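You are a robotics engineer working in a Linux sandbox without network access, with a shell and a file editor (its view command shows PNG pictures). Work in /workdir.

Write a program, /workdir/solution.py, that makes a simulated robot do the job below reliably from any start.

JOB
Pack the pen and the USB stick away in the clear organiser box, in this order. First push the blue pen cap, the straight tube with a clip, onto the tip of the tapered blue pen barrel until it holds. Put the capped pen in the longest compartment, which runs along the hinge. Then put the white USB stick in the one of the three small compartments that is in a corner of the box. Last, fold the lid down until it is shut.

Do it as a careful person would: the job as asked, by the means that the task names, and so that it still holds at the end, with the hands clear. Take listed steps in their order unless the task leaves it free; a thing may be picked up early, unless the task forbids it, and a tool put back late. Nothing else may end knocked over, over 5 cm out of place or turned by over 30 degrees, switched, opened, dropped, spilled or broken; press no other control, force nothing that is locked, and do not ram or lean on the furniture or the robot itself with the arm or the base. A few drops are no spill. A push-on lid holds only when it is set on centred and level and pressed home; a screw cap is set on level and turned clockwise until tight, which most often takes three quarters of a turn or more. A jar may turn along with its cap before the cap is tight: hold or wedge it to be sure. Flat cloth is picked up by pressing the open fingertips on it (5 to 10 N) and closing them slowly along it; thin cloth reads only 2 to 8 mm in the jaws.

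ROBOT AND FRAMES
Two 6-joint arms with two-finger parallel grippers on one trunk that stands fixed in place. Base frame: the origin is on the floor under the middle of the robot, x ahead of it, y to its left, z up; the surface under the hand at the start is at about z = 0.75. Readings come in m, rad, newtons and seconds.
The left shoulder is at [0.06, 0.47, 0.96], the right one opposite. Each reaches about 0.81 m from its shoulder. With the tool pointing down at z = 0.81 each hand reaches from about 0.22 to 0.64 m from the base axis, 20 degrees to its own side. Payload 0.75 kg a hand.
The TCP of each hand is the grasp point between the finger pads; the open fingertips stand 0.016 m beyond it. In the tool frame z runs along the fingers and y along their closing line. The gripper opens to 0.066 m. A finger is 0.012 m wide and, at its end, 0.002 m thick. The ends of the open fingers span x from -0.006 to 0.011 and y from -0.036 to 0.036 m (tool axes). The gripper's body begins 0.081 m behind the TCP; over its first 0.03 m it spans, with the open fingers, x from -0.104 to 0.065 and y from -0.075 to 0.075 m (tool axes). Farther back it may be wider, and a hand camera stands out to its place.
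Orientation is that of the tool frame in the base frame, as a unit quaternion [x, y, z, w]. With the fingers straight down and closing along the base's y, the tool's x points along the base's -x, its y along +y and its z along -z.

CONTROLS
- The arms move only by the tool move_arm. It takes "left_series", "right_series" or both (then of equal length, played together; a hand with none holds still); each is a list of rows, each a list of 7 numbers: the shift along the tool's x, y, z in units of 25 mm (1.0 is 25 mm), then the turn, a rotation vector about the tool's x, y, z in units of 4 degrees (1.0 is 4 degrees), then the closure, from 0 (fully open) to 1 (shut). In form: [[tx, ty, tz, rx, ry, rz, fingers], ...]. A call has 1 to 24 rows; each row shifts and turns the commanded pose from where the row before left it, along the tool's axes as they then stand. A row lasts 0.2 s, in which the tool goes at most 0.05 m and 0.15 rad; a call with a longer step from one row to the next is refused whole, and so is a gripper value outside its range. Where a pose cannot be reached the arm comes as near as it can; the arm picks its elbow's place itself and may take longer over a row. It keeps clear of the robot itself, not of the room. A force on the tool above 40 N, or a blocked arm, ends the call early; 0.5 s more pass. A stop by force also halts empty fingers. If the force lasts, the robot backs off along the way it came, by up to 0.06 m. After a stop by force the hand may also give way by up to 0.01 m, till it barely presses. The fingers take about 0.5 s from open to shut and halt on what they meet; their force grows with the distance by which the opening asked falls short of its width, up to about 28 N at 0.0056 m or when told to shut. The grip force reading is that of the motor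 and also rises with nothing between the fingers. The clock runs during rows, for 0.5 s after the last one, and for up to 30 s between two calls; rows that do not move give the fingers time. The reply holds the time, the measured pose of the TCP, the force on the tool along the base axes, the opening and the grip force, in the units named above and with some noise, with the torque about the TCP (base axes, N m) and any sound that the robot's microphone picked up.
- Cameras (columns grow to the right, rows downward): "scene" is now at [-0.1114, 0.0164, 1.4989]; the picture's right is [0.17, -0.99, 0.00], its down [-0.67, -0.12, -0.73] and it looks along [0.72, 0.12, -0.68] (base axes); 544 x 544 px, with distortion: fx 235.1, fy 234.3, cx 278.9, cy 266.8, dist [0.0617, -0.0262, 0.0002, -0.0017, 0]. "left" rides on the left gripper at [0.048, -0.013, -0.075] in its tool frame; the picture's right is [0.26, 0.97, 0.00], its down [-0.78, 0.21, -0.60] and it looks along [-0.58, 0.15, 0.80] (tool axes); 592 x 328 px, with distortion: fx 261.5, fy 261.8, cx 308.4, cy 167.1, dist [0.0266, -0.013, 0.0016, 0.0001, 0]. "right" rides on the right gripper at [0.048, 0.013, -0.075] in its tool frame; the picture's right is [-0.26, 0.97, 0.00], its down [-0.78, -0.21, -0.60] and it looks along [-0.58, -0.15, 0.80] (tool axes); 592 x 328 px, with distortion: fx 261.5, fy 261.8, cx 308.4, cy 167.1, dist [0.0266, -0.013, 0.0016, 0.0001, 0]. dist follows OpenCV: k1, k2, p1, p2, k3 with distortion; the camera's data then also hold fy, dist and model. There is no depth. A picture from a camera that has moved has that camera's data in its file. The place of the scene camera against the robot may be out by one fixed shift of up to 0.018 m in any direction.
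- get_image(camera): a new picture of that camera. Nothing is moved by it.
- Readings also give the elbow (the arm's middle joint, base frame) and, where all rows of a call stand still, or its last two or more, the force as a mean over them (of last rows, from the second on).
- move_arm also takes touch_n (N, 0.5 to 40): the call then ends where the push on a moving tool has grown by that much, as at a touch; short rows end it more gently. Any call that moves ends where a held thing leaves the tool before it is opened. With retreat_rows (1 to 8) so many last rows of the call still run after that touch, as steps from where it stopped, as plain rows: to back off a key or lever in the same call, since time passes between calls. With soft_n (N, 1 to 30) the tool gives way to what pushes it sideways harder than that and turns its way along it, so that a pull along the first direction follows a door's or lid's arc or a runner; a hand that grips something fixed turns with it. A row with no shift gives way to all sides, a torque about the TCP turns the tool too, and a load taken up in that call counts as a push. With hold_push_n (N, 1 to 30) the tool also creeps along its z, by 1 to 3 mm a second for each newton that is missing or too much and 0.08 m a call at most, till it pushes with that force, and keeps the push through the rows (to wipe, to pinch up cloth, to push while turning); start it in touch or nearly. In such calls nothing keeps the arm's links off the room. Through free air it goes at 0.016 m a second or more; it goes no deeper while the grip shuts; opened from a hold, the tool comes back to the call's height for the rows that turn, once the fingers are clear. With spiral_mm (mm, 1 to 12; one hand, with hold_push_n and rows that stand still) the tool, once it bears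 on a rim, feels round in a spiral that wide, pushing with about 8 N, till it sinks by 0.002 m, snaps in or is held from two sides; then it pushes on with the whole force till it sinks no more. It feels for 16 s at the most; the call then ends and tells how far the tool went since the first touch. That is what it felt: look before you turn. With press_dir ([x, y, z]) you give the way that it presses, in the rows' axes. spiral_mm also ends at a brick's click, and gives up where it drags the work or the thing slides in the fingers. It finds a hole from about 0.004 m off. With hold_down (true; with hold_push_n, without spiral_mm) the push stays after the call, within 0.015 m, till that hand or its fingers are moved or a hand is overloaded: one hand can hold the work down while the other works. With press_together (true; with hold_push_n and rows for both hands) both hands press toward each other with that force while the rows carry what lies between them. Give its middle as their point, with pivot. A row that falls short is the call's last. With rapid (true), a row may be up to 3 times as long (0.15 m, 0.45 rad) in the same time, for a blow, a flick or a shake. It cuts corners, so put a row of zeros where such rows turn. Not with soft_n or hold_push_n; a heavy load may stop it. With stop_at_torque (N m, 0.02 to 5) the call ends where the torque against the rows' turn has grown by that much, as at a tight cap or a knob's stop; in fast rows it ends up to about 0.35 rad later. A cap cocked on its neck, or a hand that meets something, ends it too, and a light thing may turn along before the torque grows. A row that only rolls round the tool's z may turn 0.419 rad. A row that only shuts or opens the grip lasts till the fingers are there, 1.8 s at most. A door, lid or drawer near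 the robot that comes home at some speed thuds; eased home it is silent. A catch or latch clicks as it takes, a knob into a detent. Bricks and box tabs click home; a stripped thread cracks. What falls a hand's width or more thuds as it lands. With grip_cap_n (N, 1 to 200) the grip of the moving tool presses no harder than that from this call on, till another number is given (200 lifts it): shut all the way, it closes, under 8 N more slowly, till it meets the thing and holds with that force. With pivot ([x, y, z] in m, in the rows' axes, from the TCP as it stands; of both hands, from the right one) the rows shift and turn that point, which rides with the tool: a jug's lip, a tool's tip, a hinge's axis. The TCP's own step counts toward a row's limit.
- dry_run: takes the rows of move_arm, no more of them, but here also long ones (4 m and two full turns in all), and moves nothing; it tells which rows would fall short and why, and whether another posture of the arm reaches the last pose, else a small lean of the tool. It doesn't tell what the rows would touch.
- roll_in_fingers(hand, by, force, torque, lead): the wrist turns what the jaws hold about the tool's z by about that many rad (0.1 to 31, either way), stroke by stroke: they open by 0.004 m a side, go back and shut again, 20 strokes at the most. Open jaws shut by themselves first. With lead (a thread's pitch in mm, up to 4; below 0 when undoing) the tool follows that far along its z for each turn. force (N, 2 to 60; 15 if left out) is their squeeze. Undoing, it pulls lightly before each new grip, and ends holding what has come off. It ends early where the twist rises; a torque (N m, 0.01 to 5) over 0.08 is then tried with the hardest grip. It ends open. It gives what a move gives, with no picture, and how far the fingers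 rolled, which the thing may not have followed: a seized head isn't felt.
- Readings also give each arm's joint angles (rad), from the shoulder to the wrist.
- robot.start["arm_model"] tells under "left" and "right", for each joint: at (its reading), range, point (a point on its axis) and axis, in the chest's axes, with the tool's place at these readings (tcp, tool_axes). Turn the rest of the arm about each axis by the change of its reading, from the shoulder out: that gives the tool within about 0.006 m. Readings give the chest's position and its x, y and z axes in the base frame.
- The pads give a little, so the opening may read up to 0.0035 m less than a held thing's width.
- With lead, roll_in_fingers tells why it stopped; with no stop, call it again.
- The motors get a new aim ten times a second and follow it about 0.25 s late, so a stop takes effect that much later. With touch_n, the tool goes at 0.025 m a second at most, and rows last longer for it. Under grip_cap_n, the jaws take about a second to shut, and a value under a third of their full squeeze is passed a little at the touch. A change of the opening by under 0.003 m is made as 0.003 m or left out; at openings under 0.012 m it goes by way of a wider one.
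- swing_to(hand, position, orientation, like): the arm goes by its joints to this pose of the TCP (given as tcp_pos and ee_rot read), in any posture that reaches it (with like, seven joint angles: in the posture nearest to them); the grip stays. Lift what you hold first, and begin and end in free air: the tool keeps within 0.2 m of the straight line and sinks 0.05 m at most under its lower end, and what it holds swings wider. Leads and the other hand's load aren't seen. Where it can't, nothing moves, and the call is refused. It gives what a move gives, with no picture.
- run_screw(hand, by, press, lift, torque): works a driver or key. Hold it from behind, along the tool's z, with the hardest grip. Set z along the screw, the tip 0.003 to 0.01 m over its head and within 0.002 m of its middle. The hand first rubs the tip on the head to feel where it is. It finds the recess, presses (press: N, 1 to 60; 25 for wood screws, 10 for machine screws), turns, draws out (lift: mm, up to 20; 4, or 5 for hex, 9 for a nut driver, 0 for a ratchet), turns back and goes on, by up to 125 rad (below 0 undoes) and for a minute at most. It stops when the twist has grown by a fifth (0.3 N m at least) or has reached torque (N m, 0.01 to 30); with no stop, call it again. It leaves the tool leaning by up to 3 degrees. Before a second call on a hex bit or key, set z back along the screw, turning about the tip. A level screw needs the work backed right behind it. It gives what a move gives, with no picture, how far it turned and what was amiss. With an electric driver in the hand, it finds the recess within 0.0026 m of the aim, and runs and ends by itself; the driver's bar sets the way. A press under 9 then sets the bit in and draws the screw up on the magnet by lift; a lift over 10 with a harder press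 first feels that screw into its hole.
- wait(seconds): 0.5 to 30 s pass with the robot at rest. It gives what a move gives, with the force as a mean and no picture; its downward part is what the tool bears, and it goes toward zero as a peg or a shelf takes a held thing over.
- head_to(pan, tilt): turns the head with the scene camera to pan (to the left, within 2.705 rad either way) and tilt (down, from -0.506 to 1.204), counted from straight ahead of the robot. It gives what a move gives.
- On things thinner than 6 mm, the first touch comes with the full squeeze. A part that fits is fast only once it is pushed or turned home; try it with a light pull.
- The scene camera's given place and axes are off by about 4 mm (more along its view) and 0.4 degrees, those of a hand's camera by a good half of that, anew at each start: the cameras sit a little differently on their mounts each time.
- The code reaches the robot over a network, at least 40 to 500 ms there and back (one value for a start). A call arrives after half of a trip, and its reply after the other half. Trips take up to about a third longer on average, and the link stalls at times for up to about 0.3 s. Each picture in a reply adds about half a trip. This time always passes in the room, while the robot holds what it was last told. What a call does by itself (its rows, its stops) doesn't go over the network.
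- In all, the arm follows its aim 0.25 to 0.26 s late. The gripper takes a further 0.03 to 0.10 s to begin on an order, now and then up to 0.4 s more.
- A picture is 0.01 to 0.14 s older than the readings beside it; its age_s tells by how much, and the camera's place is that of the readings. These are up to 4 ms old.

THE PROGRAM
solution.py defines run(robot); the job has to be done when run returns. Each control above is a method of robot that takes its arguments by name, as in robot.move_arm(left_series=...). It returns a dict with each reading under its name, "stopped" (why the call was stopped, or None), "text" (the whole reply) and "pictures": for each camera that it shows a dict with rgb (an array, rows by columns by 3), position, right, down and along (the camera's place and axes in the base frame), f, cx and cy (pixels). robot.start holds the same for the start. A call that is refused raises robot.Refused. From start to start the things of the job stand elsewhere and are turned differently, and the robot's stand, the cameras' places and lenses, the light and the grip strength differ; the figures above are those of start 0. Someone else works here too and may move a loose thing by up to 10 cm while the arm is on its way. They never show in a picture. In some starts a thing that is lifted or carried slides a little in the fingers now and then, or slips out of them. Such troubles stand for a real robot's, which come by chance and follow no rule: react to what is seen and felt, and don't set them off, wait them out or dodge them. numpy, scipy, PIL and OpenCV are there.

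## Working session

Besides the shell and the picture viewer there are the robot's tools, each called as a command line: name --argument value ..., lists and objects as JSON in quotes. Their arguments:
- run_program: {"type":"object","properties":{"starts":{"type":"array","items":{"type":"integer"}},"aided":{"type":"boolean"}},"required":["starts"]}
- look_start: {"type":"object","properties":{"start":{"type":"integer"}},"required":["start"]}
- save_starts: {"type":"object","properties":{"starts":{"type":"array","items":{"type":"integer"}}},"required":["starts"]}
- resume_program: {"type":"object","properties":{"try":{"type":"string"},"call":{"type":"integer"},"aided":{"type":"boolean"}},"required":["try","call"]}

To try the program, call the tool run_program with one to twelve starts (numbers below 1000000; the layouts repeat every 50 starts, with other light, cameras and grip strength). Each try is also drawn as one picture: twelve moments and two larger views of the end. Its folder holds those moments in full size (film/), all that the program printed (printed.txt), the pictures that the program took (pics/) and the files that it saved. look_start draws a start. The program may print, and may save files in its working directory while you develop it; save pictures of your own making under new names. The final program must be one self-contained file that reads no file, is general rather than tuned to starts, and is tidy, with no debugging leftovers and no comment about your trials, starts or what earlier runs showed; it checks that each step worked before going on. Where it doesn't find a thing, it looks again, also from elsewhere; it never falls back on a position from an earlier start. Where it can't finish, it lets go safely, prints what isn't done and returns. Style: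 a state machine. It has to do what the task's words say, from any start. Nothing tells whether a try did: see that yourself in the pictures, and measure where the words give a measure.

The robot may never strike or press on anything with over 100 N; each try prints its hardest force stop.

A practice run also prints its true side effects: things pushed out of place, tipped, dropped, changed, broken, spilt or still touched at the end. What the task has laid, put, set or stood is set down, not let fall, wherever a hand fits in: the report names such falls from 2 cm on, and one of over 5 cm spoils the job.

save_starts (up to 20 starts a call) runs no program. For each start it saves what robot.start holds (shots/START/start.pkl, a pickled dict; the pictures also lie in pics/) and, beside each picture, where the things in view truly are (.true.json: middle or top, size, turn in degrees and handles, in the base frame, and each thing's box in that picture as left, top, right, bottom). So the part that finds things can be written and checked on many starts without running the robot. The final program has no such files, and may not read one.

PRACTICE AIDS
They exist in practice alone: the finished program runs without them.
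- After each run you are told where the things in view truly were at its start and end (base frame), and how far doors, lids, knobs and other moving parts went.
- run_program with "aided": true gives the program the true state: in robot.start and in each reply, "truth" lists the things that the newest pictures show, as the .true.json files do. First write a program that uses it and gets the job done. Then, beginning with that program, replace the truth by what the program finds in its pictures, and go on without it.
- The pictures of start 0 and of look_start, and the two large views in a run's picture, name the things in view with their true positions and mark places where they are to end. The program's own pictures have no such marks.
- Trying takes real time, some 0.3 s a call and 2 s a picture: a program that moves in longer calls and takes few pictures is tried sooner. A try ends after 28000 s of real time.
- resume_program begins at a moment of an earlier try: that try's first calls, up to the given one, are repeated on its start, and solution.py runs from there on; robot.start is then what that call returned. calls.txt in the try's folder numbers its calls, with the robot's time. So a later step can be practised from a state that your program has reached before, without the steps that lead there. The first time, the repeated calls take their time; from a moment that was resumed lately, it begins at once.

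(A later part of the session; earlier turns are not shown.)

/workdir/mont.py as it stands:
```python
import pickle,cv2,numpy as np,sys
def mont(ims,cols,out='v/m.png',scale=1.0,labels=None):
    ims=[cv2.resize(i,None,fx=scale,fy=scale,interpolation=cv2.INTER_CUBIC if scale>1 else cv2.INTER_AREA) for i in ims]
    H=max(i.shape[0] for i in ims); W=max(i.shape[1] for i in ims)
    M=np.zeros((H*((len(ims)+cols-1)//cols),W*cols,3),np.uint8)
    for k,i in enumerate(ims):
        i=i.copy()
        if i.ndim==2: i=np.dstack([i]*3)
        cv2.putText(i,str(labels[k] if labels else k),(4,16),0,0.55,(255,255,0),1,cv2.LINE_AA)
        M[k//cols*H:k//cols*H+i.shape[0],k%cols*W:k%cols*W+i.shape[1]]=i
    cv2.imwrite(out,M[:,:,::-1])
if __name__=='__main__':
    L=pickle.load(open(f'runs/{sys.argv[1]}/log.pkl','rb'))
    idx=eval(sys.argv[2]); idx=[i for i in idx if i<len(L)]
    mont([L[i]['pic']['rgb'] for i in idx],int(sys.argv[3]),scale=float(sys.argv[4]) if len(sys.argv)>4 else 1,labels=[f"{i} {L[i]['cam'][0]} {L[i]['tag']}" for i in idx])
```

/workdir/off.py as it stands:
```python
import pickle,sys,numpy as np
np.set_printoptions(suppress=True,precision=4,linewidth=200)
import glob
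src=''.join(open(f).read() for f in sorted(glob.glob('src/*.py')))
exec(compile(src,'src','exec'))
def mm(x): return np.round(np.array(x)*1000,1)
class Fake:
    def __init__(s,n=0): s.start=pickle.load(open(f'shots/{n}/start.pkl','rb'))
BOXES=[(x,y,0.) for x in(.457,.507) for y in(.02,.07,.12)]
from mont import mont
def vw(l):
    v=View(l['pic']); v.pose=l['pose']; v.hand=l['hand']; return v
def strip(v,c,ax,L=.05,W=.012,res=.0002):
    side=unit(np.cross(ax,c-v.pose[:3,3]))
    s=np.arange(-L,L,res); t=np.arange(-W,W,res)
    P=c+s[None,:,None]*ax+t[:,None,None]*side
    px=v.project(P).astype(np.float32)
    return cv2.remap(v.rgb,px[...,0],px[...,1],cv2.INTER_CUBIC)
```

run_program --starts '[265397,3,14,27,38,45]' --aided true

```text
start 265397: the program ran to its end; ended at 609 s after 365 calls; force stops 0; side effects: none; picture: runs/044_start265397/film.png
truly, at the start (base frame, m): pen barrel middle [0.29, 0.0, 0.756], turned -90.0 degrees; organiser's long back compartment top [0.504, 0.018, 0.752], turned -90.0 degrees; wide USB stick middle [0.248, -0.085, 0.755], turned 61.0 degrees; organiser's right small compartment top [0.411, -0.056, 0.752], turned -90.0 degrees; organiser lid middle [0.564, 0.07, 0.904], turned to 86.0 degrees (shut 0.0, open 191.0); organiser latch middle [0.543, 0.07, 1.01], turned to 26.0 degrees (shut 0.0, open 80.0); pen cap middle [0.259, 0.15, 0.758], turned -90.0 degrees; organiser box middle [0.457, 0.07, 0.777], turned -90.0 degrees
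truly, at the end (base frame, m): pen barrel middle [0.545, 0.075, 0.759], turned 180.0 degrees; organiser's long back compartment top [0.505, 0.017, 0.752], turned -90.0 degrees; wide USB stick middle [0.416, -0.056, 0.757], turned -85.0 degrees; organiser's right small compartment top [0.411, -0.058, 0.752], turned -90.0 degrees; organiser lid middle [0.461, 0.069, 0.813], turned to -0.0 degrees (shut 0.0, open 191.0); organiser box middle [0.458, 0.069, 0.777], turned -90.0 degrees
truly, parts that move: organiser lid turns from 0 (shut) to 191 (open) degrees: 86 at the start, -0 to 86 on the way, -0 at the end; organiser latch turns from 0 (shut) to 80 (open) degrees: 26 at the start, 26 to 26 on the way, 26 at the end
.001] 180 berth 0.058 pitch 0 roll 0
[205] Setback: the tip missed the cap's mouth.
[227] Setback: the tip missed the cap's mouth.
[248] Setback: cap and barrel were laid down to be taken anew.
[253] PICK left pen cap [0.24 0.12] 1 berth 0.021 pitch 0 roll 0
[270] PICK right pen barrel [ 0.268 -0.028] 180 berth 0.041 pitch 0 roll 0
[325] PICK right USB stick [ 0.218 -0.209] -15 berth 0.016 pitch 10 roll 0
[365] Done: the capped pen and the USB stick are in their compartments and the lid is shut.

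start 3: the program ran to its end; ended at 459 s after 299 calls; force stops 0; side effects: none; picture: runs/044_start3/film.png
truly, at the start (base frame, m): pen barrel middle [0.29, 0.0, 0.756], turned -90.0 degrees; organiser's long back compartment top [0.504, 0.018, 0.752], turned -90.0 degrees; wide USB stick middle [0.347, -0.149, 0.755], turned 31.0 degrees; organiser's right small compartment top [0.411, -0.056, 0.752], turned -90.0 degrees; organiser lid middle [0.564, 0.07, 0.904], turned to 86.0 degrees (shut 0.0, open 191.0); organiser latch middle [0.543, 0.07, 1.01], turned to 26.0 degrees (shut 0.0, open 80.0); pen cap middle [0.259, 0.15, 0.758], turned -90.0 degrees; organiser box middle [0.457, 0.07, 0.777], turned -90.0 degrees
truly, at the end (base frame, m): pen barrel middle [0.538, -0.039, 0.759], turned 180.0 degrees; wide USB stick middle [0.416, -0.064, 0.757], turned -82.0 degrees; organiser's right small compartment top [0.411, -0.057, 0.752], turned -90.0 degrees; organiser lid middle [0.46, 0.069, 0.813], turned to -0.0 degrees (shut 0.0, open 191.0); organiser box middle [0.457, 0.069, 0.777], turned -90.0 degrees; lock key middle [0.51, 0.537, 0.769], slid to -0.0 (shut 0.0, open 0.001); light key middle [0.521, 0.537, 0.769], slid to -0.0 (shut 0.0, open 0.001); clean key middle [0.51, 0.55, 0.769], slid to -0.0 (shut 0.0, open 0.001); turbo key middle [0.532, 0.537, 0.769], slid to -0.0 (shut 0.0, open 0.001)
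truly, parts that move: organiser lid turns from 0 (shut) to 191 (open) degrees: 86 at the start, -0 to 86.1 on the way, -0 at the end; organiser latch turns from 0 (shut) to 80 (open) degrees: 26 at the start, 26 to 26 on the way, 26 at the end; clean key slides from 0 (shut) to 1 (open) mm: -0 at the start, -0 to -0 on the way, -0 at the end; timer key slides from 0 (shut) to 1 (open) mm: -0 at the start, -0 to -0 on the way, -0 at the end; lock key slides from 0 (shut) to 1 (open) mm: -0 at the start, -0 to -0 on the way, -0 at the end; quiet key slides from 0 (shut) to 1 (open) mm: -0 at the start, -0 to -0 on the way, -0 at the end; eco key slides from 0 (shut) to 1 (open) mm: -0 at the start, -0 to -0 on the way, -0 at the end; light key slides from 0 (shut) to 1 (open) mm: -0 at the start, -0 to -0 on the way, -0 at the end
1 berth 0.021 pitch 0 roll 0
[146] LAY pen cap [0.221 0.167] -5 berth 0.019
[157] PICK left pen cap [0.22  0.171] -5 berth 0.018 pitch 0 roll 0
[167] LAY pen cap [0.228 0.145] 11 berth 0.020
[181] PICK left pen cap [0.228 0.148] 10 berth 0.021 pitch 0 roll 0
[197] PICK right pen barrel [ 0.291 -0.003] 180 berth 0.064 pitch 0 roll 0
[257] PICK right USB stick [ 0.224 -0.123] -42 berth 0.018 pitch 30 roll 0
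[299] Done: the capped pen and the USB stick are in their compartments and the lid is shut.

start 14: the program ran to its end; ended at 475 s after 290 calls; force stops 0; side effects: none; picture: runs/044_start14/film.png
truly, at the start (base frame, m): pen barrel middle [0.29, -0.05, 0.756], turned -90.0 degrees; organiser's long back compartment top [0.504, -0.032, 0.752], turned -90.0 degrees; wide USB stick middle [0.314, -0.094, 0.755], turned 174.0 degrees; organiser's right small compartment top [0.411, -0.106, 0.752], turned -90.0 degrees; organiser lid middle [0.564, 0.02, 0.904], turned to 86.0 degrees (shut 0.0, open 191.0); organiser latch middle [0.543, 0.02, 1.01], turned to 26.0 degrees (shut 0.0, open 80.0); pen cap middle [0.259, 0.1, 0.758], turned -90.0 degrees; organiser box middle [0.457, 0.02, 0.777], turned -90.0 degrees
truly, at the end (base frame, m): pen barrel middle [0.544, -0.093, 0.759], turned -180.0 degrees; organiser's long back compartment top [0.505, -0.033, 0.752], turned -90.0 degrees; wide USB stick middle [0.416, -0.111, 0.757], turned 96.0 degrees; organiser lid middle [0.46, 0.019, 0.813], turned to -0.0 degrees (shut 0.0, open 191.0); organiser box middle [0.458, 0.019, 0.777], turned -90.0 degrees
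truly, parts that move: organiser lid turns from 0 (shut) to 191 (open) degrees: 86 at the start, -0 to 86 on the way, -0 at the end; organiser latch turns from 0 (shut) to 80 (open) degrees: 26 at the start, 26 to 26 on the way, 26 at the end; power key slides from 0 (shut) to 1 (open) mm: -0 at the start, -0 to -0 on the way, -0 at the end
 0 berth 0.021 pitch 0 roll 0
[137] LAY pen cap [0.222 0.172] -4 berth 0.021
[148] PICK left pen cap [0.221 0.172] -4 berth 0.020 pitch 0 roll 0
[158] LAY pen cap [0.224 0.158] -6 berth 0.021
[169] PICK left pen cap [0.225 0.155] -7 berth 0.021 pitch 0 roll 0
[184] PICK right pen barrel [ 0.292 -0.049] -180 berth 0.064 pitch 0 roll 0
[245] PICK right USB stick [ 0.234 -0.139] 15 berth 0.021 pitch 0 roll 0
[290] Done: the capped pen and the USB stick are in their compartments and the lid is shut.

start 27: the program ran to its end; ended at 565 s after 320 calls; force stops 0; side effects: none; picture: runs/044_start27/film.png
truly, at the start (base frame, m): pen barrel middle [0.29, 0.0, 0.756], turned -90.0 degrees; organiser's long back compartment top [0.504, 0.018, 0.752], turned -90.0 degrees; wide USB stick middle [0.391, -0.214, 0.755], turned -60.0 degrees; organiser's right small compartment top [0.411, -0.056, 0.752], turned -90.0 degrees; organiser lid middle [0.564, 0.07, 0.904], turned to 86.0 degrees (shut 0.0, open 191.0); organiser latch middle [0.543, 0.07, 1.01], turned to 26.0 degrees (shut 0.0, open 80.0); pen cap middle [0.259, 0.15, 0.758], turned -90.0 degrees; organiser box middle [0.457, 0.07, 0.777], turned -90.0 degrees
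truly, at the end (base frame, m): pen barrel middle [0.533, -0.046, 0.759], turned 177.0 degrees; organiser's long back compartment top [0.505, 0.015, 0.752], turned -90.0 degrees; wide USB stick middle [0.413, -0.062, 0.757], turned -89.0 degrees; organiser's right small compartment top [0.411, -0.059, 0.752], turned -90.0 degrees; organiser lid middle [0.461, 0.067, 0.813], turned to -0.0 degrees (shut 0.0, open 191.0); organiser latch middle [0.354, 0.067, 0.8], turned to 26.0 degrees (shut 0.0, open 80.0); organiser box middle [0.458, 0.067, 0.777], turned -90.0 degrees
truly, parts that move: organiser lid turns from 0 (shut) to 191 (open) degrees: 86 at the start, -0 to 86.2 on the way, -0 at the end; organiser latch turns from 0 (shut) to 80 (open) degrees: 26 at the start, 26 to 26 on the way, 26 at the end
erth 0.021 pitch 0 roll 0
[156] LAY pen cap [0.234 0.171] -21 berth 0.018
[167] PICK left pen cap [0.236 0.173] -20 berth 0.020 pitch 0 roll 0
[177] LAY pen cap [0.232 0.17 ] -1 berth 0.023
[188] PICK left pen cap [0.233 0.169] -1 berth 0.021 pitch 0 roll 0
[203] PICK right pen barrel [ 0.294 -0.003] 180 berth 0.066 pitch 0 roll 0
[276] PICK right USB stick [ 0.241 -0.192] -132 berth 0.021 pitch 10 roll 0
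[320] Done: the capped pen and the USB stick are in their compartments and the lid is shut.

start 38: the program ran to its end; ended at 471 s after 278 calls; force stops 0; side effects: none; picture: runs/044_start38/film.png
truly, at the start (base frame, m): pen barrel middle [0.29, -0.05, 0.756], turned -90.0 degrees; organiser's long back compartment top [0.504, -0.032, 0.752], turned -90.0 degrees; wide USB stick middle [0.402, -0.314, 0.755], turned -179.0 degrees; organiser's right small compartment top [0.411, -0.106, 0.752], turned -90.0 degrees; organiser lid middle [0.564, 0.02, 0.904], turned to 86.0 degrees (shut 0.0, open 191.0); organiser latch middle [0.543, 0.02, 1.01], turned to 26.0 degrees (shut 0.0, open 80.0); pen cap middle [0.259, 0.1, 0.758], turned -90.0 degrees; organiser box middle [0.457, 0.02, 0.777], turned -90.0 degrees
truly, at the end (base frame, m): pen barrel middle [0.542, -0.012, 0.759], turned 3.0 degrees; organiser's long back compartment top [0.505, -0.032, 0.752], turned -90.0 degrees; wide USB stick middle [0.417, -0.107, 0.757], turned 93.0 degrees; organiser's right small compartment top [0.411, -0.107, 0.752], turned -90.0 degrees; organiser lid middle [0.46, 0.02, 0.813], turned to -0.0 degrees (shut 0.0, open 191.0); organiser box middle [0.458, 0.02, 0.777], turned -90.0 degrees
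truly, parts that move: organiser lid turns from 0 (shut) to 191 (open) degrees: 86 at the start, -0 to 86 on the way, -0 at the end; organiser latch turns from 0 (shut) to 80 (open) degrees: 26 at the start, 26 to 26 on the way, 26 at the end
 0.021 pitch 0 roll 0
[126] LAY pen cap [0.225 0.174] 13 berth 0.015
[137] PICK left pen cap [0.223 0.178] 13 berth 0.022 pitch -10 roll 0
[147] LAY pen cap [0.232 0.205] -32 berth 0.015
[158] PICK left pen cap [0.231 0.207] -33 berth 0.023 pitch -20 roll 0
[174] PICK right pen barrel [ 0.292 -0.052] -180 berth 0.065 pitch 0 roll 0
[237] PICK right USB stick [ 0.236 -0.199] 132 berth 0.015 pitch 10 roll 0
[278] Done: the capped pen and the USB stick are in their compartments and the lid is shut.

start 45: the program ran to its end; ended at 502 s after 325 calls; force stops 0; side effects: none; picture: runs/044_start45/film.png
truly, at the start (base frame, m): pen barrel middle [0.29, 0.0, 0.756], turned -90.0 degrees; organiser's long back compartment top [0.504, 0.018, 0.752], turned -90.0 degrees; wide USB stick middle [0.354, -0.308, 0.755], turned -152.0 degrees; organiser's right small compartment top [0.411, -0.056, 0.752], turned -90.0 degrees; organiser lid middle [0.564, 0.07, 0.904], turned to 86.0 degrees (shut 0.0, open 191.0); organiser latch middle [0.543, 0.07, 1.01], turned to 26.0 degrees (shut 0.0, open 80.0); pen cap middle [0.259, 0.15, 0.758], turned -90.0 degrees; organiser box middle [0.457, 0.07, 0.777], turned -90.0 degrees
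truly, at the end (base frame, m): pen barrel middle [0.546, 0.073, 0.759], turned -179.0 degrees; organiser's long back compartment top [0.507, 0.017, 0.752], turned -90.0 degrees; wide USB stick middle [0.415, -0.059, 0.757], turned 92.0 degrees; organiser's right small compartment top [0.413, -0.058, 0.752], turned -90.0 degrees; organiser lid middle [0.462, 0.068, 0.813], turned to -0.0 degrees (shut 0.0, open 191.0); organiser latch middle [0.355, 0.069, 0.8], turned to 26.0 degrees (shut 0.0, open 80.0); organiser box middle [0.46, 0.068, 0.777], turned -90.0 degrees
truly, parts that move: organiser lid turns from 0 (shut) to 191 (open) degrees: 86 at the start, -0 to 86 on the way, -0 at the end; organiser latch turns from 0 (shut) to 80 (open) degrees: 26 at the start, 26 to 26 on the way, 26 at the end
p [0.238 0.202] -24 berth 0.019 pitch 0 roll 0
[200] PICK right pen barrel [ 0.288 -0.001] 180 berth 0.061 pitch 0 roll 0
[260] PICK right USB stick [ 0.23  -0.123] 15 berth 0.019 pitch 0 roll 0
[274] Setback: a move was stopped: stopped in row 13 (right hand): the held thing left the tool; the commanded pose is now the measured one.
[282] PICK right USB stick [ 0.273 -0.137] 45 berth 0.035 pitch 0 roll 0
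[325] Done: the capped pen and the USB stick are in their compartments and the lid is shut.
```

```bash
cd /workdir; for d in runs/044_*; do echo "== $d"; grep -v "Next\|stops so far\|heard" $d/out.txt | cut -c1-150; done
```

```text
== runs/044_start14
[30] PICK right USB stick [ 0.32  -0.093] 174 berth 0.072 pitch -10 roll 0
[40] LAY USB stick [ 0.241 -0.212] -36 berth 0.024
[52] PICK right USB stick [ 0.24  -0.213] -39 berth 0.020 pitch -10 roll 0
[62] LAY USB stick [ 0.228 -0.207] -32 berth 0.013
[77] PICK right USB stick [ 0.226 -0.209] -33 berth 0.019 pitch -20 roll 0
[79] Setback: the USB stick is no longer where it was
[85] PICK right USB stick [ 0.263 -0.268] -33 berth 0.021 pitch 0 roll 0
[95] LAY USB stick [ 0.236 -0.131] 16 berth 0.023
[106] PICK right USB stick [ 0.236 -0.132] 15 berth 0.021 pitch 0 roll 0
[116] LAY USB stick [ 0.234 -0.138] 16 berth 0.023
[127] PICK left pen cap [0.264 0.101] 0 berth 0.021 pitch 0 roll 0
[137] LAY pen cap [0.222 0.172] -4 berth 0.021
[148] PICK left pen cap [0.221 0.172] -4 berth 0.020 pitch 0 roll 0
[158] LAY pen cap [0.224 0.158] -6 berth 0.021
[169] PICK left pen cap [0.225 0.155] -7 berth 0.021 pitch 0 roll 0
[184] PICK right pen barrel [ 0.292 -0.049] -180 berth 0.064 pitch 0 roll 0
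[245] PICK right USB stick [ 0.234 -0.139] 15 berth 0.021 pitch 0 roll 0
[290] Done: the capped pen and the USB stick are in their compartments and the lid is shut.
== runs/044_start265397
[30] PICK right USB stick [ 0.245 -0.086] 63 berth 0.018 pitch 0 roll 7
[40] LAY USB stick [ 0.242 -0.176] 84 berth 0.020
[51] PICK right USB stick [ 0.243 -0.176] 84 berth 0.021 pitch 0 roll -7
[63] LAY USB stick [ 0.218 -0.172] -6 berth 0.014
[75] PICK right USB stick [ 0.217 -0.169] -9 berth 0.022 pitch -10 roll 0
[85] LAY USB stick [ 0.242 -0.12 ] 47 berth 0.019
[96] PICK right USB stick [ 0.242 -0.12 ] 48 berth 0.017 pitch -10 roll 0
[106] LAY USB stick [ 0.217 -0.208] -15 berth 0.016
[116] PICK left pen cap [0.261 0.148] -1 berth 0.021 pitch 0 roll 0
[126] LAY pen cap [0.227 0.141] -3 berth 0.023
[137] PICK left pen cap [0.226 0.143] -2 berth 0.021 pitch 0 roll 0
[147] LAY pen cap [0.232 0.187] 11 berth 0.023
[158] PICK left pen cap [0.234 0.188] 10 berth 0.021 pitch 0 roll 0
[173] PICK right pen barrel [ 0.286 -0.001] 180 berth 0.058 pitch 0 roll 0
[205] Setback: the tip missed the cap's mouth.
[227] Setback: the tip missed the cap's mouth.
[248] Setback: cap and barrel were laid down to be taken anew.
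[253] PICK left pen cap [0.24 0.12] 1 berth 0.021 pitch 0 roll 0
[270] PICK right pen barrel [ 0.268 -0.028] 180 berth 0.041 pitch 0 roll 0
[325] PICK right USB stick [ 0.218 -0.209] -15 berth 0.016 pitch 10 roll 0
[365] Done: the capped pen and the USB stick are in their compartments and the lid is shut.
== runs/044_start27
[30] PICK right USB stick [ 0.393 -0.216] -60 berth 0.143 pitch 0 roll 0
[40] LAY USB stick [ 0.226 -0.126] -12 berth 0.019
[57] PICK right USB stick [ 0.227 -0.126] -15 berth 0.016 pitch 0 roll 0
[67] LAY USB stick [ 0.226 -0.15 ] 3 berth 0.023
[84] PICK right USB stick [ 0.226 -0.151] 3 berth 0.021 pitch 0 roll 0
[94] Setback: the fingers missed the USB stick
[101] PICK right USB stick [ 0.271 -0.113] 3 berth 0.021 pitch 0 roll 0
[111] LAY USB stick [ 0.245 -0.17 ] 168 berth 0.013
[123] PICK right USB stick [ 0.245 -0.171] 165 berth 0.029 pitch 10 roll 0
[136] LAY USB stick [ 0.241 -0.193] -137 berth 0.024
[146] PICK left pen cap [0.267 0.145] -1 berth 0.021 pitch 0 roll 0
[156] LAY pen cap [0.234 0.171] -21 berth 0.018
[167] PICK left pen cap [0.236 0.173] -20 berth 0.020 pitch 0 roll 0
[177] LAY pen cap [0.232 0.17 ] -1 berth 0.023
[188] PICK left pen cap [0.233 0.169] -1 berth 0.021 pitch 0 roll 0
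[203] PICK right pen barrel [ 0.294 -0.003] 180 berth 0.066 pitch 0 roll 0
[276] PICK right USB stick [ 0.241 -0.192] -132 berth 0.021 pitch 10 roll 0
[320] Done: the capped pen and the USB stick are in their compartments and the lid is shut.
== runs/044_start3
[30] PICK right USB stick [ 0.347 -0.153] 33 berth 0.066 pitch 0 roll 0
[40] LAY USB stick [ 0.237 -0.126] 16 berth 0.023
[51] PICK right USB stick [ 0.237 -0.124] 15 berth 0.021 pitch 0 roll 0
[64] Setback: the fingers missed the USB stick
[71] PICK right USB stick [ 0.23  -0.033] 21 berth 0.023 pitch -10 roll 0
[81] LAY USB stick [ 0.241 -0.164] -53 berth 0.015
[92] PICK right USB stick [ 0.242 -0.162] -54 berth 0.022 pitch -20 roll 0
[105] LAY USB stick [ 0.221 -0.133] -24 berth 0.022
[116] PICK right USB stick [ 0.223 -0.133] -24 berth 0.023 pitch -20 roll 0
[126] LAY USB stick [ 0.223 -0.124] -39 berth 0.012
[136] PICK left pen cap [0.264 0.15 ] -1 berth 0.021 pitch 0 roll 0
[146] LAY pen cap [0.221 0.167] -5 berth 0.019
[157] PICK left pen cap [0.22  0.171] -5 berth 0.018 pitch 0 roll 0
[167] LAY pen cap [0.228 0.145] 11 berth 0.020
[181] PICK left pen cap [0.228 0.148] 10 berth 0.021 pitch 0 roll 0
[197] PICK right pen barrel [ 0.291 -0.003] 180 berth 0.064 pitch 0 roll 0
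[257] PICK right USB stick [ 0.224 -0.123] -42 berth 0.018 pitch 30 roll 0
[299] Done: the capped pen and the USB stick are in their compartments and the lid is shut.
== runs/044_start38
[30] PICK right USB stick [ 0.407 -0.316] -177 berth 0.177 pitch 0 roll 0
[40] LAY USB stick [ 0.227 -0.215] -17 berth 0.015
[52] PICK right USB stick [ 0.229 -0.215] -18 berth 0.016 pitch 0 roll 0
[62] LAY USB stick [ 0.243 -0.159] 129 berth 0.014
[74] PICK right USB stick [ 0.243 -0.159] 129 berth 0.021 pitch 10 roll 0
[84] LAY USB stick [ 0.23  -0.182] 148 berth 0.020
[95] PICK right USB stick [ 0.23  -0.182] 147 berth 0.018 pitch 10 roll 0
[106] LAY USB stick [ 0.235 -0.2  ] 130 berth 0.014
[116] PICK left pen cap [0.265 0.1  ] 0 berth 0.021 pitch 0 roll 0
[126] LAY pen cap [0.225 0.174] 13 berth 0.015
[137] PICK left pen cap [0.223 0.178] 13 berth 0.022 pitch -10 roll 0
[147] LAY pen cap [0.232 0.205] -32 berth 0.015
[158] PICK left pen cap [0.231 0.207] -33 berth 0.023 pitch -20 roll 0
[174] PICK right pen barrel [ 0.292 -0.052] -180 berth 0.065 pitch 0 roll 0
[237] PICK right USB stick [ 0.236 -0.199] 132 berth 0.015 pitch 10 roll 0
[278] Done: the capped pen and the USB stick are in their compartments and the lid is shut.
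== runs/044_start45
[30] PICK right USB stick [ 0.356 -0.307] -150 berth 0.118 pitch 0 roll 0
[40] LAY USB stick [ 0.239 -0.213] 8 berth 0.023
[55] PICK right USB stick [ 0.24  -0.212] 6 berth 0.021 pitch 0 roll 0
[67] LAY USB stick [ 0.235 -0.134] -9 berth 0.023
[78] PICK right USB stick [ 0.235 -0.134] -9 berth 0.021 pitch 0 roll 0
[91] LAY USB stick [ 0.244 -0.203] -9 berth 0.023
[102] PICK right USB stick [ 0.243 -0.204] -9 berth 0.021 pitch 0 roll 0
[113] Setback: the fingers missed the USB stick
[120] PICK right USB stick [ 0.289 -0.134] -3 berth 0.021 pitch 0 roll 0
[132] LAY USB stick [ 0.229 -0.124] 19 berth 0.015
[142] PICK left pen cap [0.259 0.15 ] 0 berth 0.021 pitch 0 roll 0
[152] LAY pen cap [0.222 0.178] 0 berth 0.023
[163] PICK left pen cap [0.223 0.179] 0 berth 0.021 pitch 0 roll 0
[174] LAY pen cap [0.237 0.203] -24 berth 0.018
[185] PICK left pen cap [0.238 0.202] -24 berth 0.019 pitch 0 roll 0
[200] PICK right pen barrel [ 0.288 -0.001] 180 berth 0.061 pitch 0 roll 0
[260] PICK right USB stick [ 0.23  -0.123] 15 berth 0.019 pitch 0 roll 0
[274] STOPPED stopped in row 13 (right hand): the held thing left the tool; the commanded pose is now the measured one
[274] TEXT stopped in row 13 (right hand): the held thing left the tool; the commanded pose is now the measured one
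[274] Setback: a move was stopped: stopped in row 13 (right hand): the held thing left the tool; the commanded pose is now the measured one.
[282] PICK right USB stick [ 0.273 -0.137] 45 berth 0.035 pitch 0 roll 0
[325] Done: the capped pen and the USB stick are in their compartments and the lid is shut.
```

```bash
cd /workdir; cat pm.py; cat sh.py; cat src/c_pieces.py
```

```text
import sys,glob,cv2
from mont import mont
P=sorted(glob.glob(f'runs/{sys.argv[1]}/pics/*.png')); a,b=int(sys.argv[2]),int(sys.argv[3])
ims=[];lab=[]
for p in P:
    n=int(p.split('/')[-1].split('_')[0])
    if a<=n<=b:
        im=cv2.imread(p)[:,:,::-1]
        if 'scene' in p: im=cv2.resize(im[180:344,140:436],None,fx=2,fy=2,interpolation=cv2.INTER_CUBIC)
        ims.append(im); lab.append(p.split('/')[-1][:-4])
mont(ims,int(sys.argv[4]),scale=float(sys.argv[5]),labels=lab)
import sys,pickle
run=sys.argv[1]; a=int(sys.argv[2]) if len(sys.argv)>2 else 0; b=int(sys.argv[3]) if len(sys.argv)>3 else 10**6
L=pickle.load(open(f'runs/{run}/log.pkl','rb'))
rows=[(l['call'],0,f"<{i}{l['cam'][0]}>") for i,l in enumerate(L)]; c=0
for line in open(f'runs/{run}/out.txt'):
    if line.startswith('['):
        try: c=int(line[1:line.index(']')])
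        except: pass
    if 'stops so far' not in line: rows.append((c,1,line.replace('DBG ','').replace('np.float64','').replace('array','').replace('  ',' ').replace('  ',' ')))
for c,k,t in sorted(rows,key=lambda r:r[:2]):
    if a<=c<=b: print(t,end='')

# ---------------------------------------------------------------- the loose pieces
# A piece's frame: origin in its middle, x toward its head (the cap's mouth, the barrel's tip,
# the stick's plug, the pen's barrel), z up as it lies.

WOOD = np.array([130.0, 105.0, 80.0])


def blueness(rgb):
    return np.clip(((rgb[..., 2] - rgb[..., :2].max(-1)) / (rgb[..., 2] + 12) - 0.08) / 0.36, 0, 1)


def coolness(rgb):
    """A laxer test for blue, for pieces that are only a few pixels wide."""
    return np.clip(0.45 + 3 * (rgb[..., 2] - rgb[..., 0]) / (rgb[..., 2] + rgb[..., 0] + 10), 0, 1)


def whiteness(rgb):
    return np.clip(np.minimum(rgb[..., 1:].min(-1) - 0.6 * rgb[..., 0], rgb[..., 1] - 80) / 50, 0, 1)


class Piece:
    """A kind of loose thing. Profiles list x and half width, in mm, of its coloured parts and its metal head."""

    def __init__(self, name, length, height, grip_at, profile, metal=()):
        self.name, self.length, self.height, self.grip_at = name, length, height, grip_at
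        self.profile, self.metal = np.array(profile) / 1000, np.array(metal).reshape(-1, 2) / 1000
        self.span = self.profile[[0, -1], 0]
        self.width = 2 * np.interp(grip_at, *self.profile.T)
        self.girth = 2 * np.interp(np.linspace(*self.span), *self.profile.T).mean()
        self.is_round = self.width < 1.2 * height

    def body(self):
        """Points on the piece's surface, for keeping it clear of other things."""
        return np.array([[x, y * self.width / 2, z * self.height / 2] for x in np.linspace(-0.5, 0.5, 12) * self.length
                         for y, z in ((1, 0), (-1, 0), (0, 1), (0, -1))])

    def core(self, pose):
        """The ends of the line that runs inside the coloured part."""
        return carry(pose, np.outer(self.span + [0.007, -0.007], (1, 0, 0)))

    def outline(self, eye):
        """Points on a round piece's edge as seen from the eye, their outward directions, and which are metal."""
        near, along = unit(eye * [0, 1, 1]), np.array([1.0, 0, 0])
        side = np.cross(near, along)
        rows = [[*(x * along + radius * (math.sin(a) * side + math.cos(a) * near)), *way * along, False]
                for (x, radius), way in zip(self.profile[[0, -1]], (-1, 1)) for a in np.linspace(-0.8, 0.8, 6)]
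        for profile in (self.profile, self.metal):
            rows += [[*(x * along + way * np.interp(x, *profile.T) * side), *way * side, profile is self.metal]
                     for x in np.arange(profile[0, 0] + 0.001, profile[-1, 0], 0.0015) for way in (-1, 1)]
        rows = np.array(rows)
        return rows[:, :3], rows[:, 3:6], rows[:, 6] > 0


CAP = Piece("pen cap", 0.062, 0.0136, -0.004, [(-20.8, 5.8), (-16, 6.3), (-10, 6.6), (27.2, 6.6)],
            metal=[(27.2, 6.8), (30.5, 6.8)])
BARREL = Piece("pen barrel", 0.076, 0.012, -0.004,
               [(-33.5, 3.3), (-26, 4.7), (-18, 5.4), (-10, 5.8), (2, 5.8), (11.6, 5.6), (11.8, 4.4), (20.8, 4.2)],
               metal=[(21, 4.1), (25, 3.7), (30, 2.5), (35, 1.0), (36.5, 0.6)])
PEN = Piece("capped pen", 0.112, 0.0136, -0.008,
            [(-45.8, 5.8), (-35, 6.6), (2.2, 6.6), (6.1, 5.6), (28, 5.8), (44, 4.7), (51.5, 3.3)])
STICK = Piece("USB stick", 0.061, 0.011, -0.003,
              [(-30.5, 4), (-28, 8.5), (-24, 11.3), (-19, 12), (9, 12), (14, 11.3), (18, 8.5), (20.5, 4)])
CAP_IN_PEN = frame((-0.025, 0, 0))
BARREL_IN_PEN = frame((0.018, 0, 0), spin("z", 180))


def balanced(view, points):
    """The picture with its light evened out, so that the bare table at the points has its usual colour."""
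    pixels = view.project(points)
    colours = np.stack([sample(view.rgb[..., c], pixels) for c in range(3)], -1)
    wooden = colours[colours[:, 0] > 1.1 * colours[:, 2] + 4]
    return view.rgb * (WOOD / np.median(wooden, 0) if len(wooden) > 20 else 1)


def table_grid(low, high, cell):
    xs, ys = np.arange(low[0], high[0], cell), np.arange(low[1], high[1], cell)
    return np.stack([*np.meshgrid(xs, ys, indexing="ij"), np.full((len(xs), len(ys)), TABLE + 0.007)], -1)


class Patch:
    """A patch on the table that may be the coloured part of a piece."""

    def __init__(self, centre, axis, length, girth):
        self.centre, self.axis, self.length, self.girth = centre, axis, length, girth

    @classmethod
    def of_cells(cls, points, cell):
        axis = np.linalg.eigh(np.cov(points.T))[1][:, -1]
        low, high = np.percentile((points - points.mean(0)) @ axis, [0.3, 99.7])
        length = high - low + cell
        return cls(points.mean(0) + axis * (low + high) / 2, axis, length, len(points) * cell ** 2 / length)

    def misfit(self, piece):
        """Under 1 where the patch has the size of the piece."""
        return math.hypot((self.length - np.ptp(piece.span)) / 0.006, (self.girth / piece.girth - 1) / 0.2)


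def find_patches(view, piece, low, high, room):
    """The patches of the piece's colour between two corners on the table.

    The box is pale and bluish itself: in it, only the deep blue in a hand's picture counts.
    """
    cell = 0.0006 if view.arm else 0.0015
    grid = table_grid(low, high, cell)
    rgb, pixels = cv2.GaussianBlur(balanced(view, grid[::8, ::8].reshape(-1, 3)), (0, 0), 0.6), view.project(grid)
    tint = whiteness if not piece.is_round else blueness if view.arm else coolness
    mask = sample(tint(rgb), pixels) > 0.45
    if tint is not blueness:
        mask[mask] = ~room.hides(view.pose[:3, 3], grid[mask])
    operation, radius = (cv2.MORPH_CLOSE, 0.0035) if piece.is_round else (cv2.MORPH_OPEN, 0.0075)
    disc = cv2.getStructuringElement(cv2.MORPH_ELLIPSE, (round(radius / cell) * 2 + 1,) * 2)
    labels, _ = ndimage.label(cv2.morphologyEx(mask.astype(np.uint8), operation, disc))
    patches = []
    for label, part in enumerate(ndimage.find_objects(labels), 1):
        points = grid[part][labels[part] == label]
        if 0.3 < len(points) * cell ** 2 / (np.ptp(piece.span) * piece.girth) < 3:
            patches.append(Patch.of_cells(points, cell))
    return patches


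def find_stick(view, low, high):
    """The patch, if any, where a hand's picture has edges all along the stick's outline and none inside it.

    This holds in the box too, whose floor can be as pale as the stick. Points and directions are complex
    numbers here; a direction is squared, so that it doesn't matter which side of an edge is brighter.
    """
    cell, border, length = 0.001, 30, np.ptp(STICK.span)
    grid = table_grid(low, high, cell)
    plan = np.log(sample(view.rgb.mean(-1), view.project(grid), np.nan) + 10)
    by_x, by_y = (np.nan_to_num(ndimage.gaussian_filter(plan, 0.7, order=order)) for order in ((1, 0), (0, 1)))
    slope = by_x + 1j * by_y
    energy = np.abs(slope) ** 2
    edges = ndimage.gaussian_filter(slope ** 2, 0.8) / (ndimage.gaussian_filter(energy, 0.8) + 0.01 ** 2)
    edges, roughness = np.pad(edges, border).astype(np.complex64), np.pad(energy / (energy + 0.04 ** 2), border)

    def mean_at(image, points, weights):
        corners = zip(*(np.round(part / cell).astype(int) + border for part in (points.real, points.imag)))
        return sum(image[i:i + plan.shape[0], j:j + plan.shape[1]] * complex(weight)
                   for (i, j), weight in zip(corners, weights)).real / len(points)

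    line, radius = np.linspace(-0.5, 0.5, 11) * (length - STICK.width), 0.975 * STICK.width / 2
    arc, inside = np.exp(1j * np.radians(np.linspace(-75, 75, 11))), np.r_[line + radius / 3j, line - radius / 3j]
    end, side = (line[-1] + radius * arc, arc), (line + radius * 1j, np.full(11, 1j))
    best = (0.57, None)
    for axis in np.exp(1j * np.radians(np.arange(0, 180, 3))):
        parts = [mean_at(edges, way * axis * points, np.conj(axis * normals) ** 2)
                 for points, normals in (end, side) for way in (1, -1)]
        score = (np.mean(parts, 0) + np.min(parts, 0) - mean_at(roughness, axis * inside, np.ones(22))) / 2
        if score.max() > best[0]:
            centre = grid.reshape(-1, 3)[score.argmax()]
            best = (score.max(), Patch(centre, np.array([axis.real, axis.imag, 0]), length, STICK.girth))
    return best[1]


def lying_pose(view, piece, patch):
    """The piece's pose. Of the patch's two ends, one has more bare metal beyond it than the other."""
    stubs = piece.length / 2 + piece.span * [1, -1]
    beyond = patch.length / 2 + np.linspace(stubs.min() + 0.002, stubs.max() - 0.001, 8)
    rgb = balanced(view, table_grid(patch.centre - 0.06, patch.centre + 0.06, 0.004).reshape(-1, 3))
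    wood = [np.mean([sample(warmth(rgb), view.project(patch.centre + way * beyond[:, None] * patch.axis + side))
                     for side in np.outer([-0.001, 0, 0.001], np.cross(UP, patch.axis))]) for way in (1, -1)]
    head = patch.axis * (1 if (wood[0] < wood[1]) == (stubs[1] > stubs[0]) else -1)
    middle = patch.centre - head * piece.span.mean()
    return frame((*middle[:2], TABLE + piece.height / 2), spin("z", bearing(head)))


class OutlineMatch:
    """The edges in a picture that lie within reach (pixels) of the outline of a round piece at this pose.

    With search, the outline is first slid by up to that many pixels to where it fits the blue best,
    leaving out the line (two points) along which another blue piece lies.
    """

    def __init__(self, view, piece, pose, reach, search=0, other=None):
        self.view = view
        rgb = cv2.GaussianBlur(view.rgb, (0, 0), 0.6)
        points, outward, metal = piece.outline(carry(np.linalg.inv(pose), view.pose[:3, 3]))
        pixels = view.project(carry(pose, points))
        along = unit(view.project(carry(pose, points + [0.001, 0, 0])) - pixels)
        across = along[:, ::-1] * [-1, 1]
        across *= np.sign(((view.project(carry(pose, points + 0.001 * outward)) - pixels) * across).sum(1))[:, None]
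        sides = outward[:, 0] == 0
        normals = np.where(sides[:, None], across, along * outward[:, :1])
        if search:
            blue = blueness(rgb)
            if other is not None:
                cv2.line(blue, *view.project(other).round().astype(int).tolist(), 0.0, 52)
            shifts = np.mgrid[-search:search + 1:2, -search:search + 1:2].reshape(2, -1).T
            inner, outer = (sample(blue, (pixels + way * normals)[~metal] + shifts[:, None], np.nan)
                            for way in (-2.5, 2.5))
            fits = np.nansum((inner - outer) * np.where(sides, 1, 2)[~metal], 1)
            pixels = pixels + shifts[(fits * np.exp(-(shifts ** 2).sum(1) / (2 * search) ** 2)).argmax()]
        steps = np.arange(-reach - 2, reach + 2.01, 0.25)
        colours = np.stack([sample(rgb[..., c], pixels + steps[:, None, None] * normals, np.nan) for c in range(3)], -1)
        ground = colours[-4:].mean(0)
        unlike = np.linalg.norm(colours - ground, axis=-1) / (0.3 * np.linalg.norm(ground, axis=-1) + 10)
        inside = np.where(metal, np.minimum(unlike, 1), blueness(colours))
        strength = np.nan_to_num(-ndimage.gaussian_filter1d(inside, 4, axis=0, order=1, mode="nearest"))
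        best = (strength * np.exp(-0.3 * (steps[:, None] / reach) ** 2)).argmax(0)
        found = (strength.max(0) > 0.025) & (np.abs(steps[best]) < reach) & np.isfinite(inside).all(0)
        self.points, self.normals, self.sides = points[found], normals[found], sides[found]
        self.pixels = (pixels + steps[best, None] * normals)[found]

    def misses(self, pose, swell):
        """In pixels. Swell is how much wider blur makes the piece look."""
        return ((self.view.project(carry(pose, self.points)) - self.pixels) * self.normals).sum(1) + swell * self.sides


class PairFit:
    """How two arms hold their pieces, fitted to a picture from each hand; both pictures show both pieces.

    offset is the shift from where the second arm has its hand to where the first sees it.
    """

    PAIRS = list(itertools.product(range(2), repeat=2))  # who holds the piece, and who sees it
    # Likely size of the unknowns: each piece's shift and tilt in the fingers, the offset, each outline's swell.
    DOUBT = np.r_[[0.004, 0.0006, 0.002, 0.09, 0.012] * 2, [0.004] * 3, [1.5] * 4]

    def __init__(self, views, offset=(0, 0, 0)):
        self.views, self.matches = views, {}
        start = x = np.r_[np.zeros(10), offset, np.zeros(4)]
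        for reach, own, across in ((6, 30, None), (6, 0, 40), (5, 0, 0), (3, 0, 0)):
            for holder, seer in self.PAIRS:
                search = own if holder == seer else across
                if search is not None:
                    other = None if holder == seer else views[seer].arm.held.core(self.pose(x, seer, seer))
                    self.matches[holder, seer] = OutlineMatch(views[seer], views[holder].arm.held,
                                                              self.pose(x, holder, seer), reach, search, other)
            x = robust_fit(lambda x: 0.5 * np.concatenate([*self.misses(x).values(), (x - start) / self.DOUBT]), x)
        self.grips, self.offset = [self.grip(x, 0), self.grip(x, 1)], x[10:13]
        self.supports = {pair: int((np.abs(misses) < 1.2).sum()) for pair, misses in self.misses(x).items()}
        self.second_in_first = np.linalg.inv(self.pose(x, 0, 0)) @ self.pose(x, 1, 0)

    def grip(self, x, holder):
        change, pads = x[5 * holder:][:5], frame((0, 0, TIP - 0.006))
        return pads @ frame(change[:3], turn([0, *change[3:]])) @ np.linalg.inv(pads) @ self.views[holder].arm.grip

    def pose(self, x, holder, seer):
        return shifted(self.views[holder].hand @ self.grip(x, holder), x[10:13] * (holder - seer))

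    def misses(self, x):
        return {pair: match.misses(self.pose(x, *pair), x[13 + self.PAIRS.index(pair)])
                for pair, match in self.matches.items()}
```

```bash
cd /workdir; python3 pm.py 044_start265397 183 228 4 0.8
```

```text
(no output)
```

View /workdir/v/m.png

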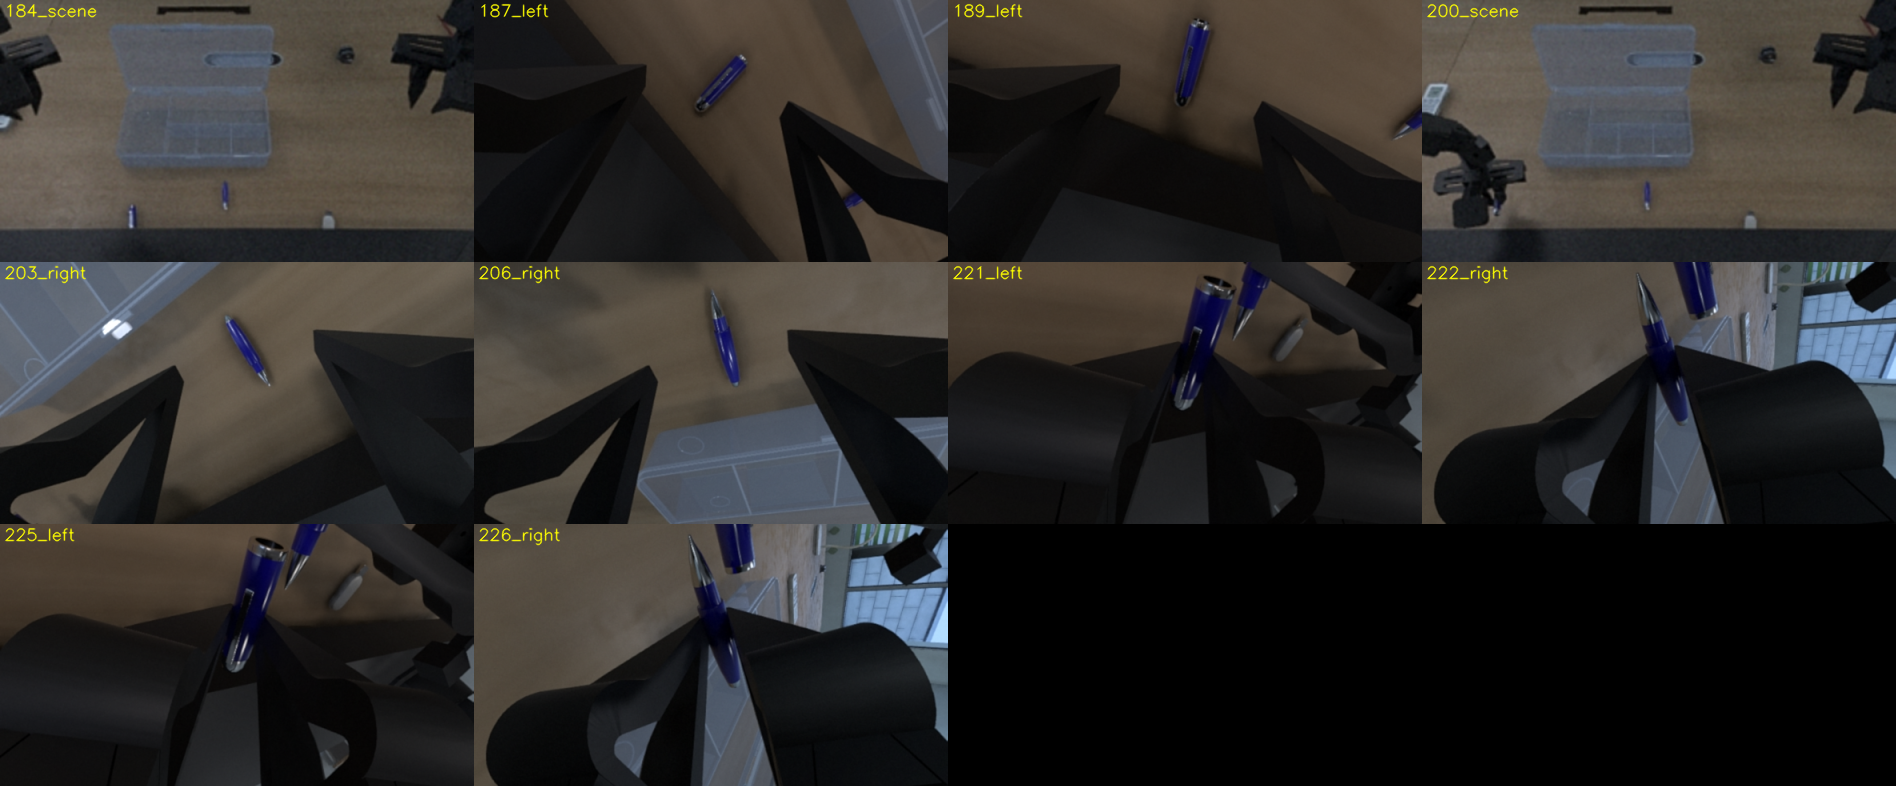

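```bash
cd /workdir; ls runs/044_start265397/pics | sed -n '45,80p' | tr '\n' ' '; python3 pm.py 044_start265397 227 272 4 0.8; python3 sh.py 044_start265397 180 230
```

```text
097_right.json 097_right.png 115_scene.json 115_scene.png 118_right.json 118_right.png 120_right.json 120_right.png 139_scene.json 139_scene.png 141_left.json 141_left.png 143_left.json 143_left.png 161_scene.json 161_scene.png 164_left.json 164_left.png 166_left.json 166_left.png 184_scene.json 184_scene.png 187_left.json 187_left.png 189_left.json 189_left.png 200_scene.json 200_scene.png 203_right.json 203_right.png 206_right.json 206_right.png 221_left.json 221_left.png 222_right.json 222_right.png [184] Next: push the cap onto the barrel.
<35l><36r><37l><38r><39l><40r>[205] Setback: the tip missed the cap's mouth.
[210] Next: push the cap onto the barrel.
<41l><42r><43l><44r>[227] Setback: the tip missed the cap's mouth.
```

View /workdir/v/m.png

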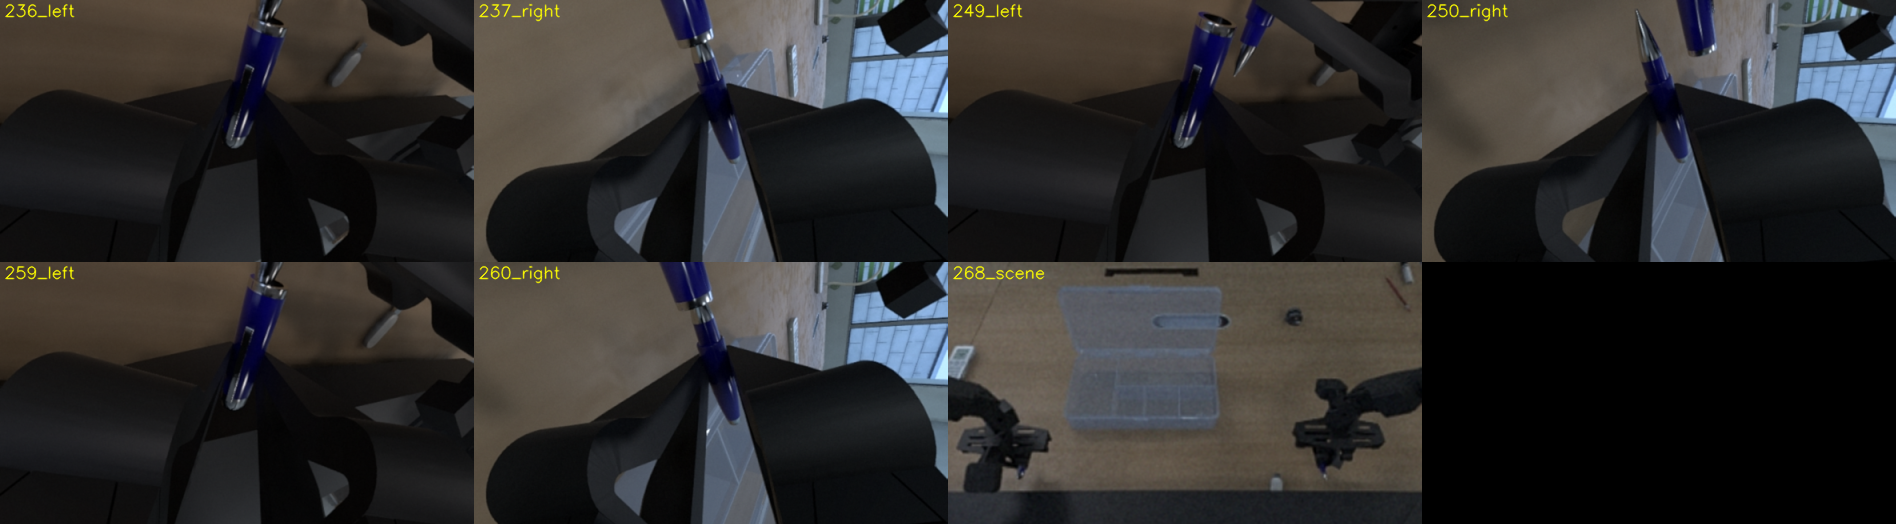

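```bash
cd /workdir; cat rp.py; cat t33.py | head -40; ls -t t*.py | head -50 | xargs grep -l PairFit
```

```text
"""Replay a recorded run offline; returns the job as it stood before call N."""
from off import *
class Stop(BaseException): pass
class Replay:
    class Refused(Exception): pass
    def __init__(s,run,n):
        s.start,s.old=pickle.load(open(f'runs/{run}/calls.pkl','rb')); s.L=pickle.load(open(f'runs/{run}/log.pkl','rb')); s.i=0; s.n=n
    def __getattr__(s,name):
        def g(**k):
            if s.i>=s.n: raise Stop()
            i=s.i; s.i+=1
            assert s.old[i][0]==name,(i,name,s.old[i][0])
            if 'refused' in s.old[i][2]: raise s.Refused(s.old[i][2]['refused'])
            return dict(s.old[i][2],pictures={l['cam']:l['pic'] for l in s.L if l['call']==i+1})
        return g
def job_at(run,n,hook=None):
    r=Replay(run,n); j=Job(r)
    if hook: hook(j,r)
    try: j.run()
    except Stop: pass
    return j,r
import glob,cv2,numpy as np
from mont import mont
ims=[];lab=[]
for d in ['030_start38','031_start40','031_start42','031_start43','031_start45','031_start47']:
    P=sorted(glob.glob(f'runs/{d}/pics/*.png')); k=[i for i,p in enumerate(P) if 'scene' in p]
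    j=[i+2 for i in k[:-1] if i-1 in k and 'scene' not in P[i+1] and i>12][0]
    print(d,[p.split('/')[-1][:-4] for p in P[j:]])
    S=[p for p in P[j:] if 'scene' in p][:4]
    for p in S:
        ims.append(cv2.resize(cv2.imread(p)[230:350,230:430,::-1],None,fx=1.6,fy=1.6,interpolation=cv2.INTER_CUBIC)); lab.append(d[-2:]+' '+p.split('/')[-1][:3])
mont(ims,4,labels=lab)
t20.py
t19.py
```

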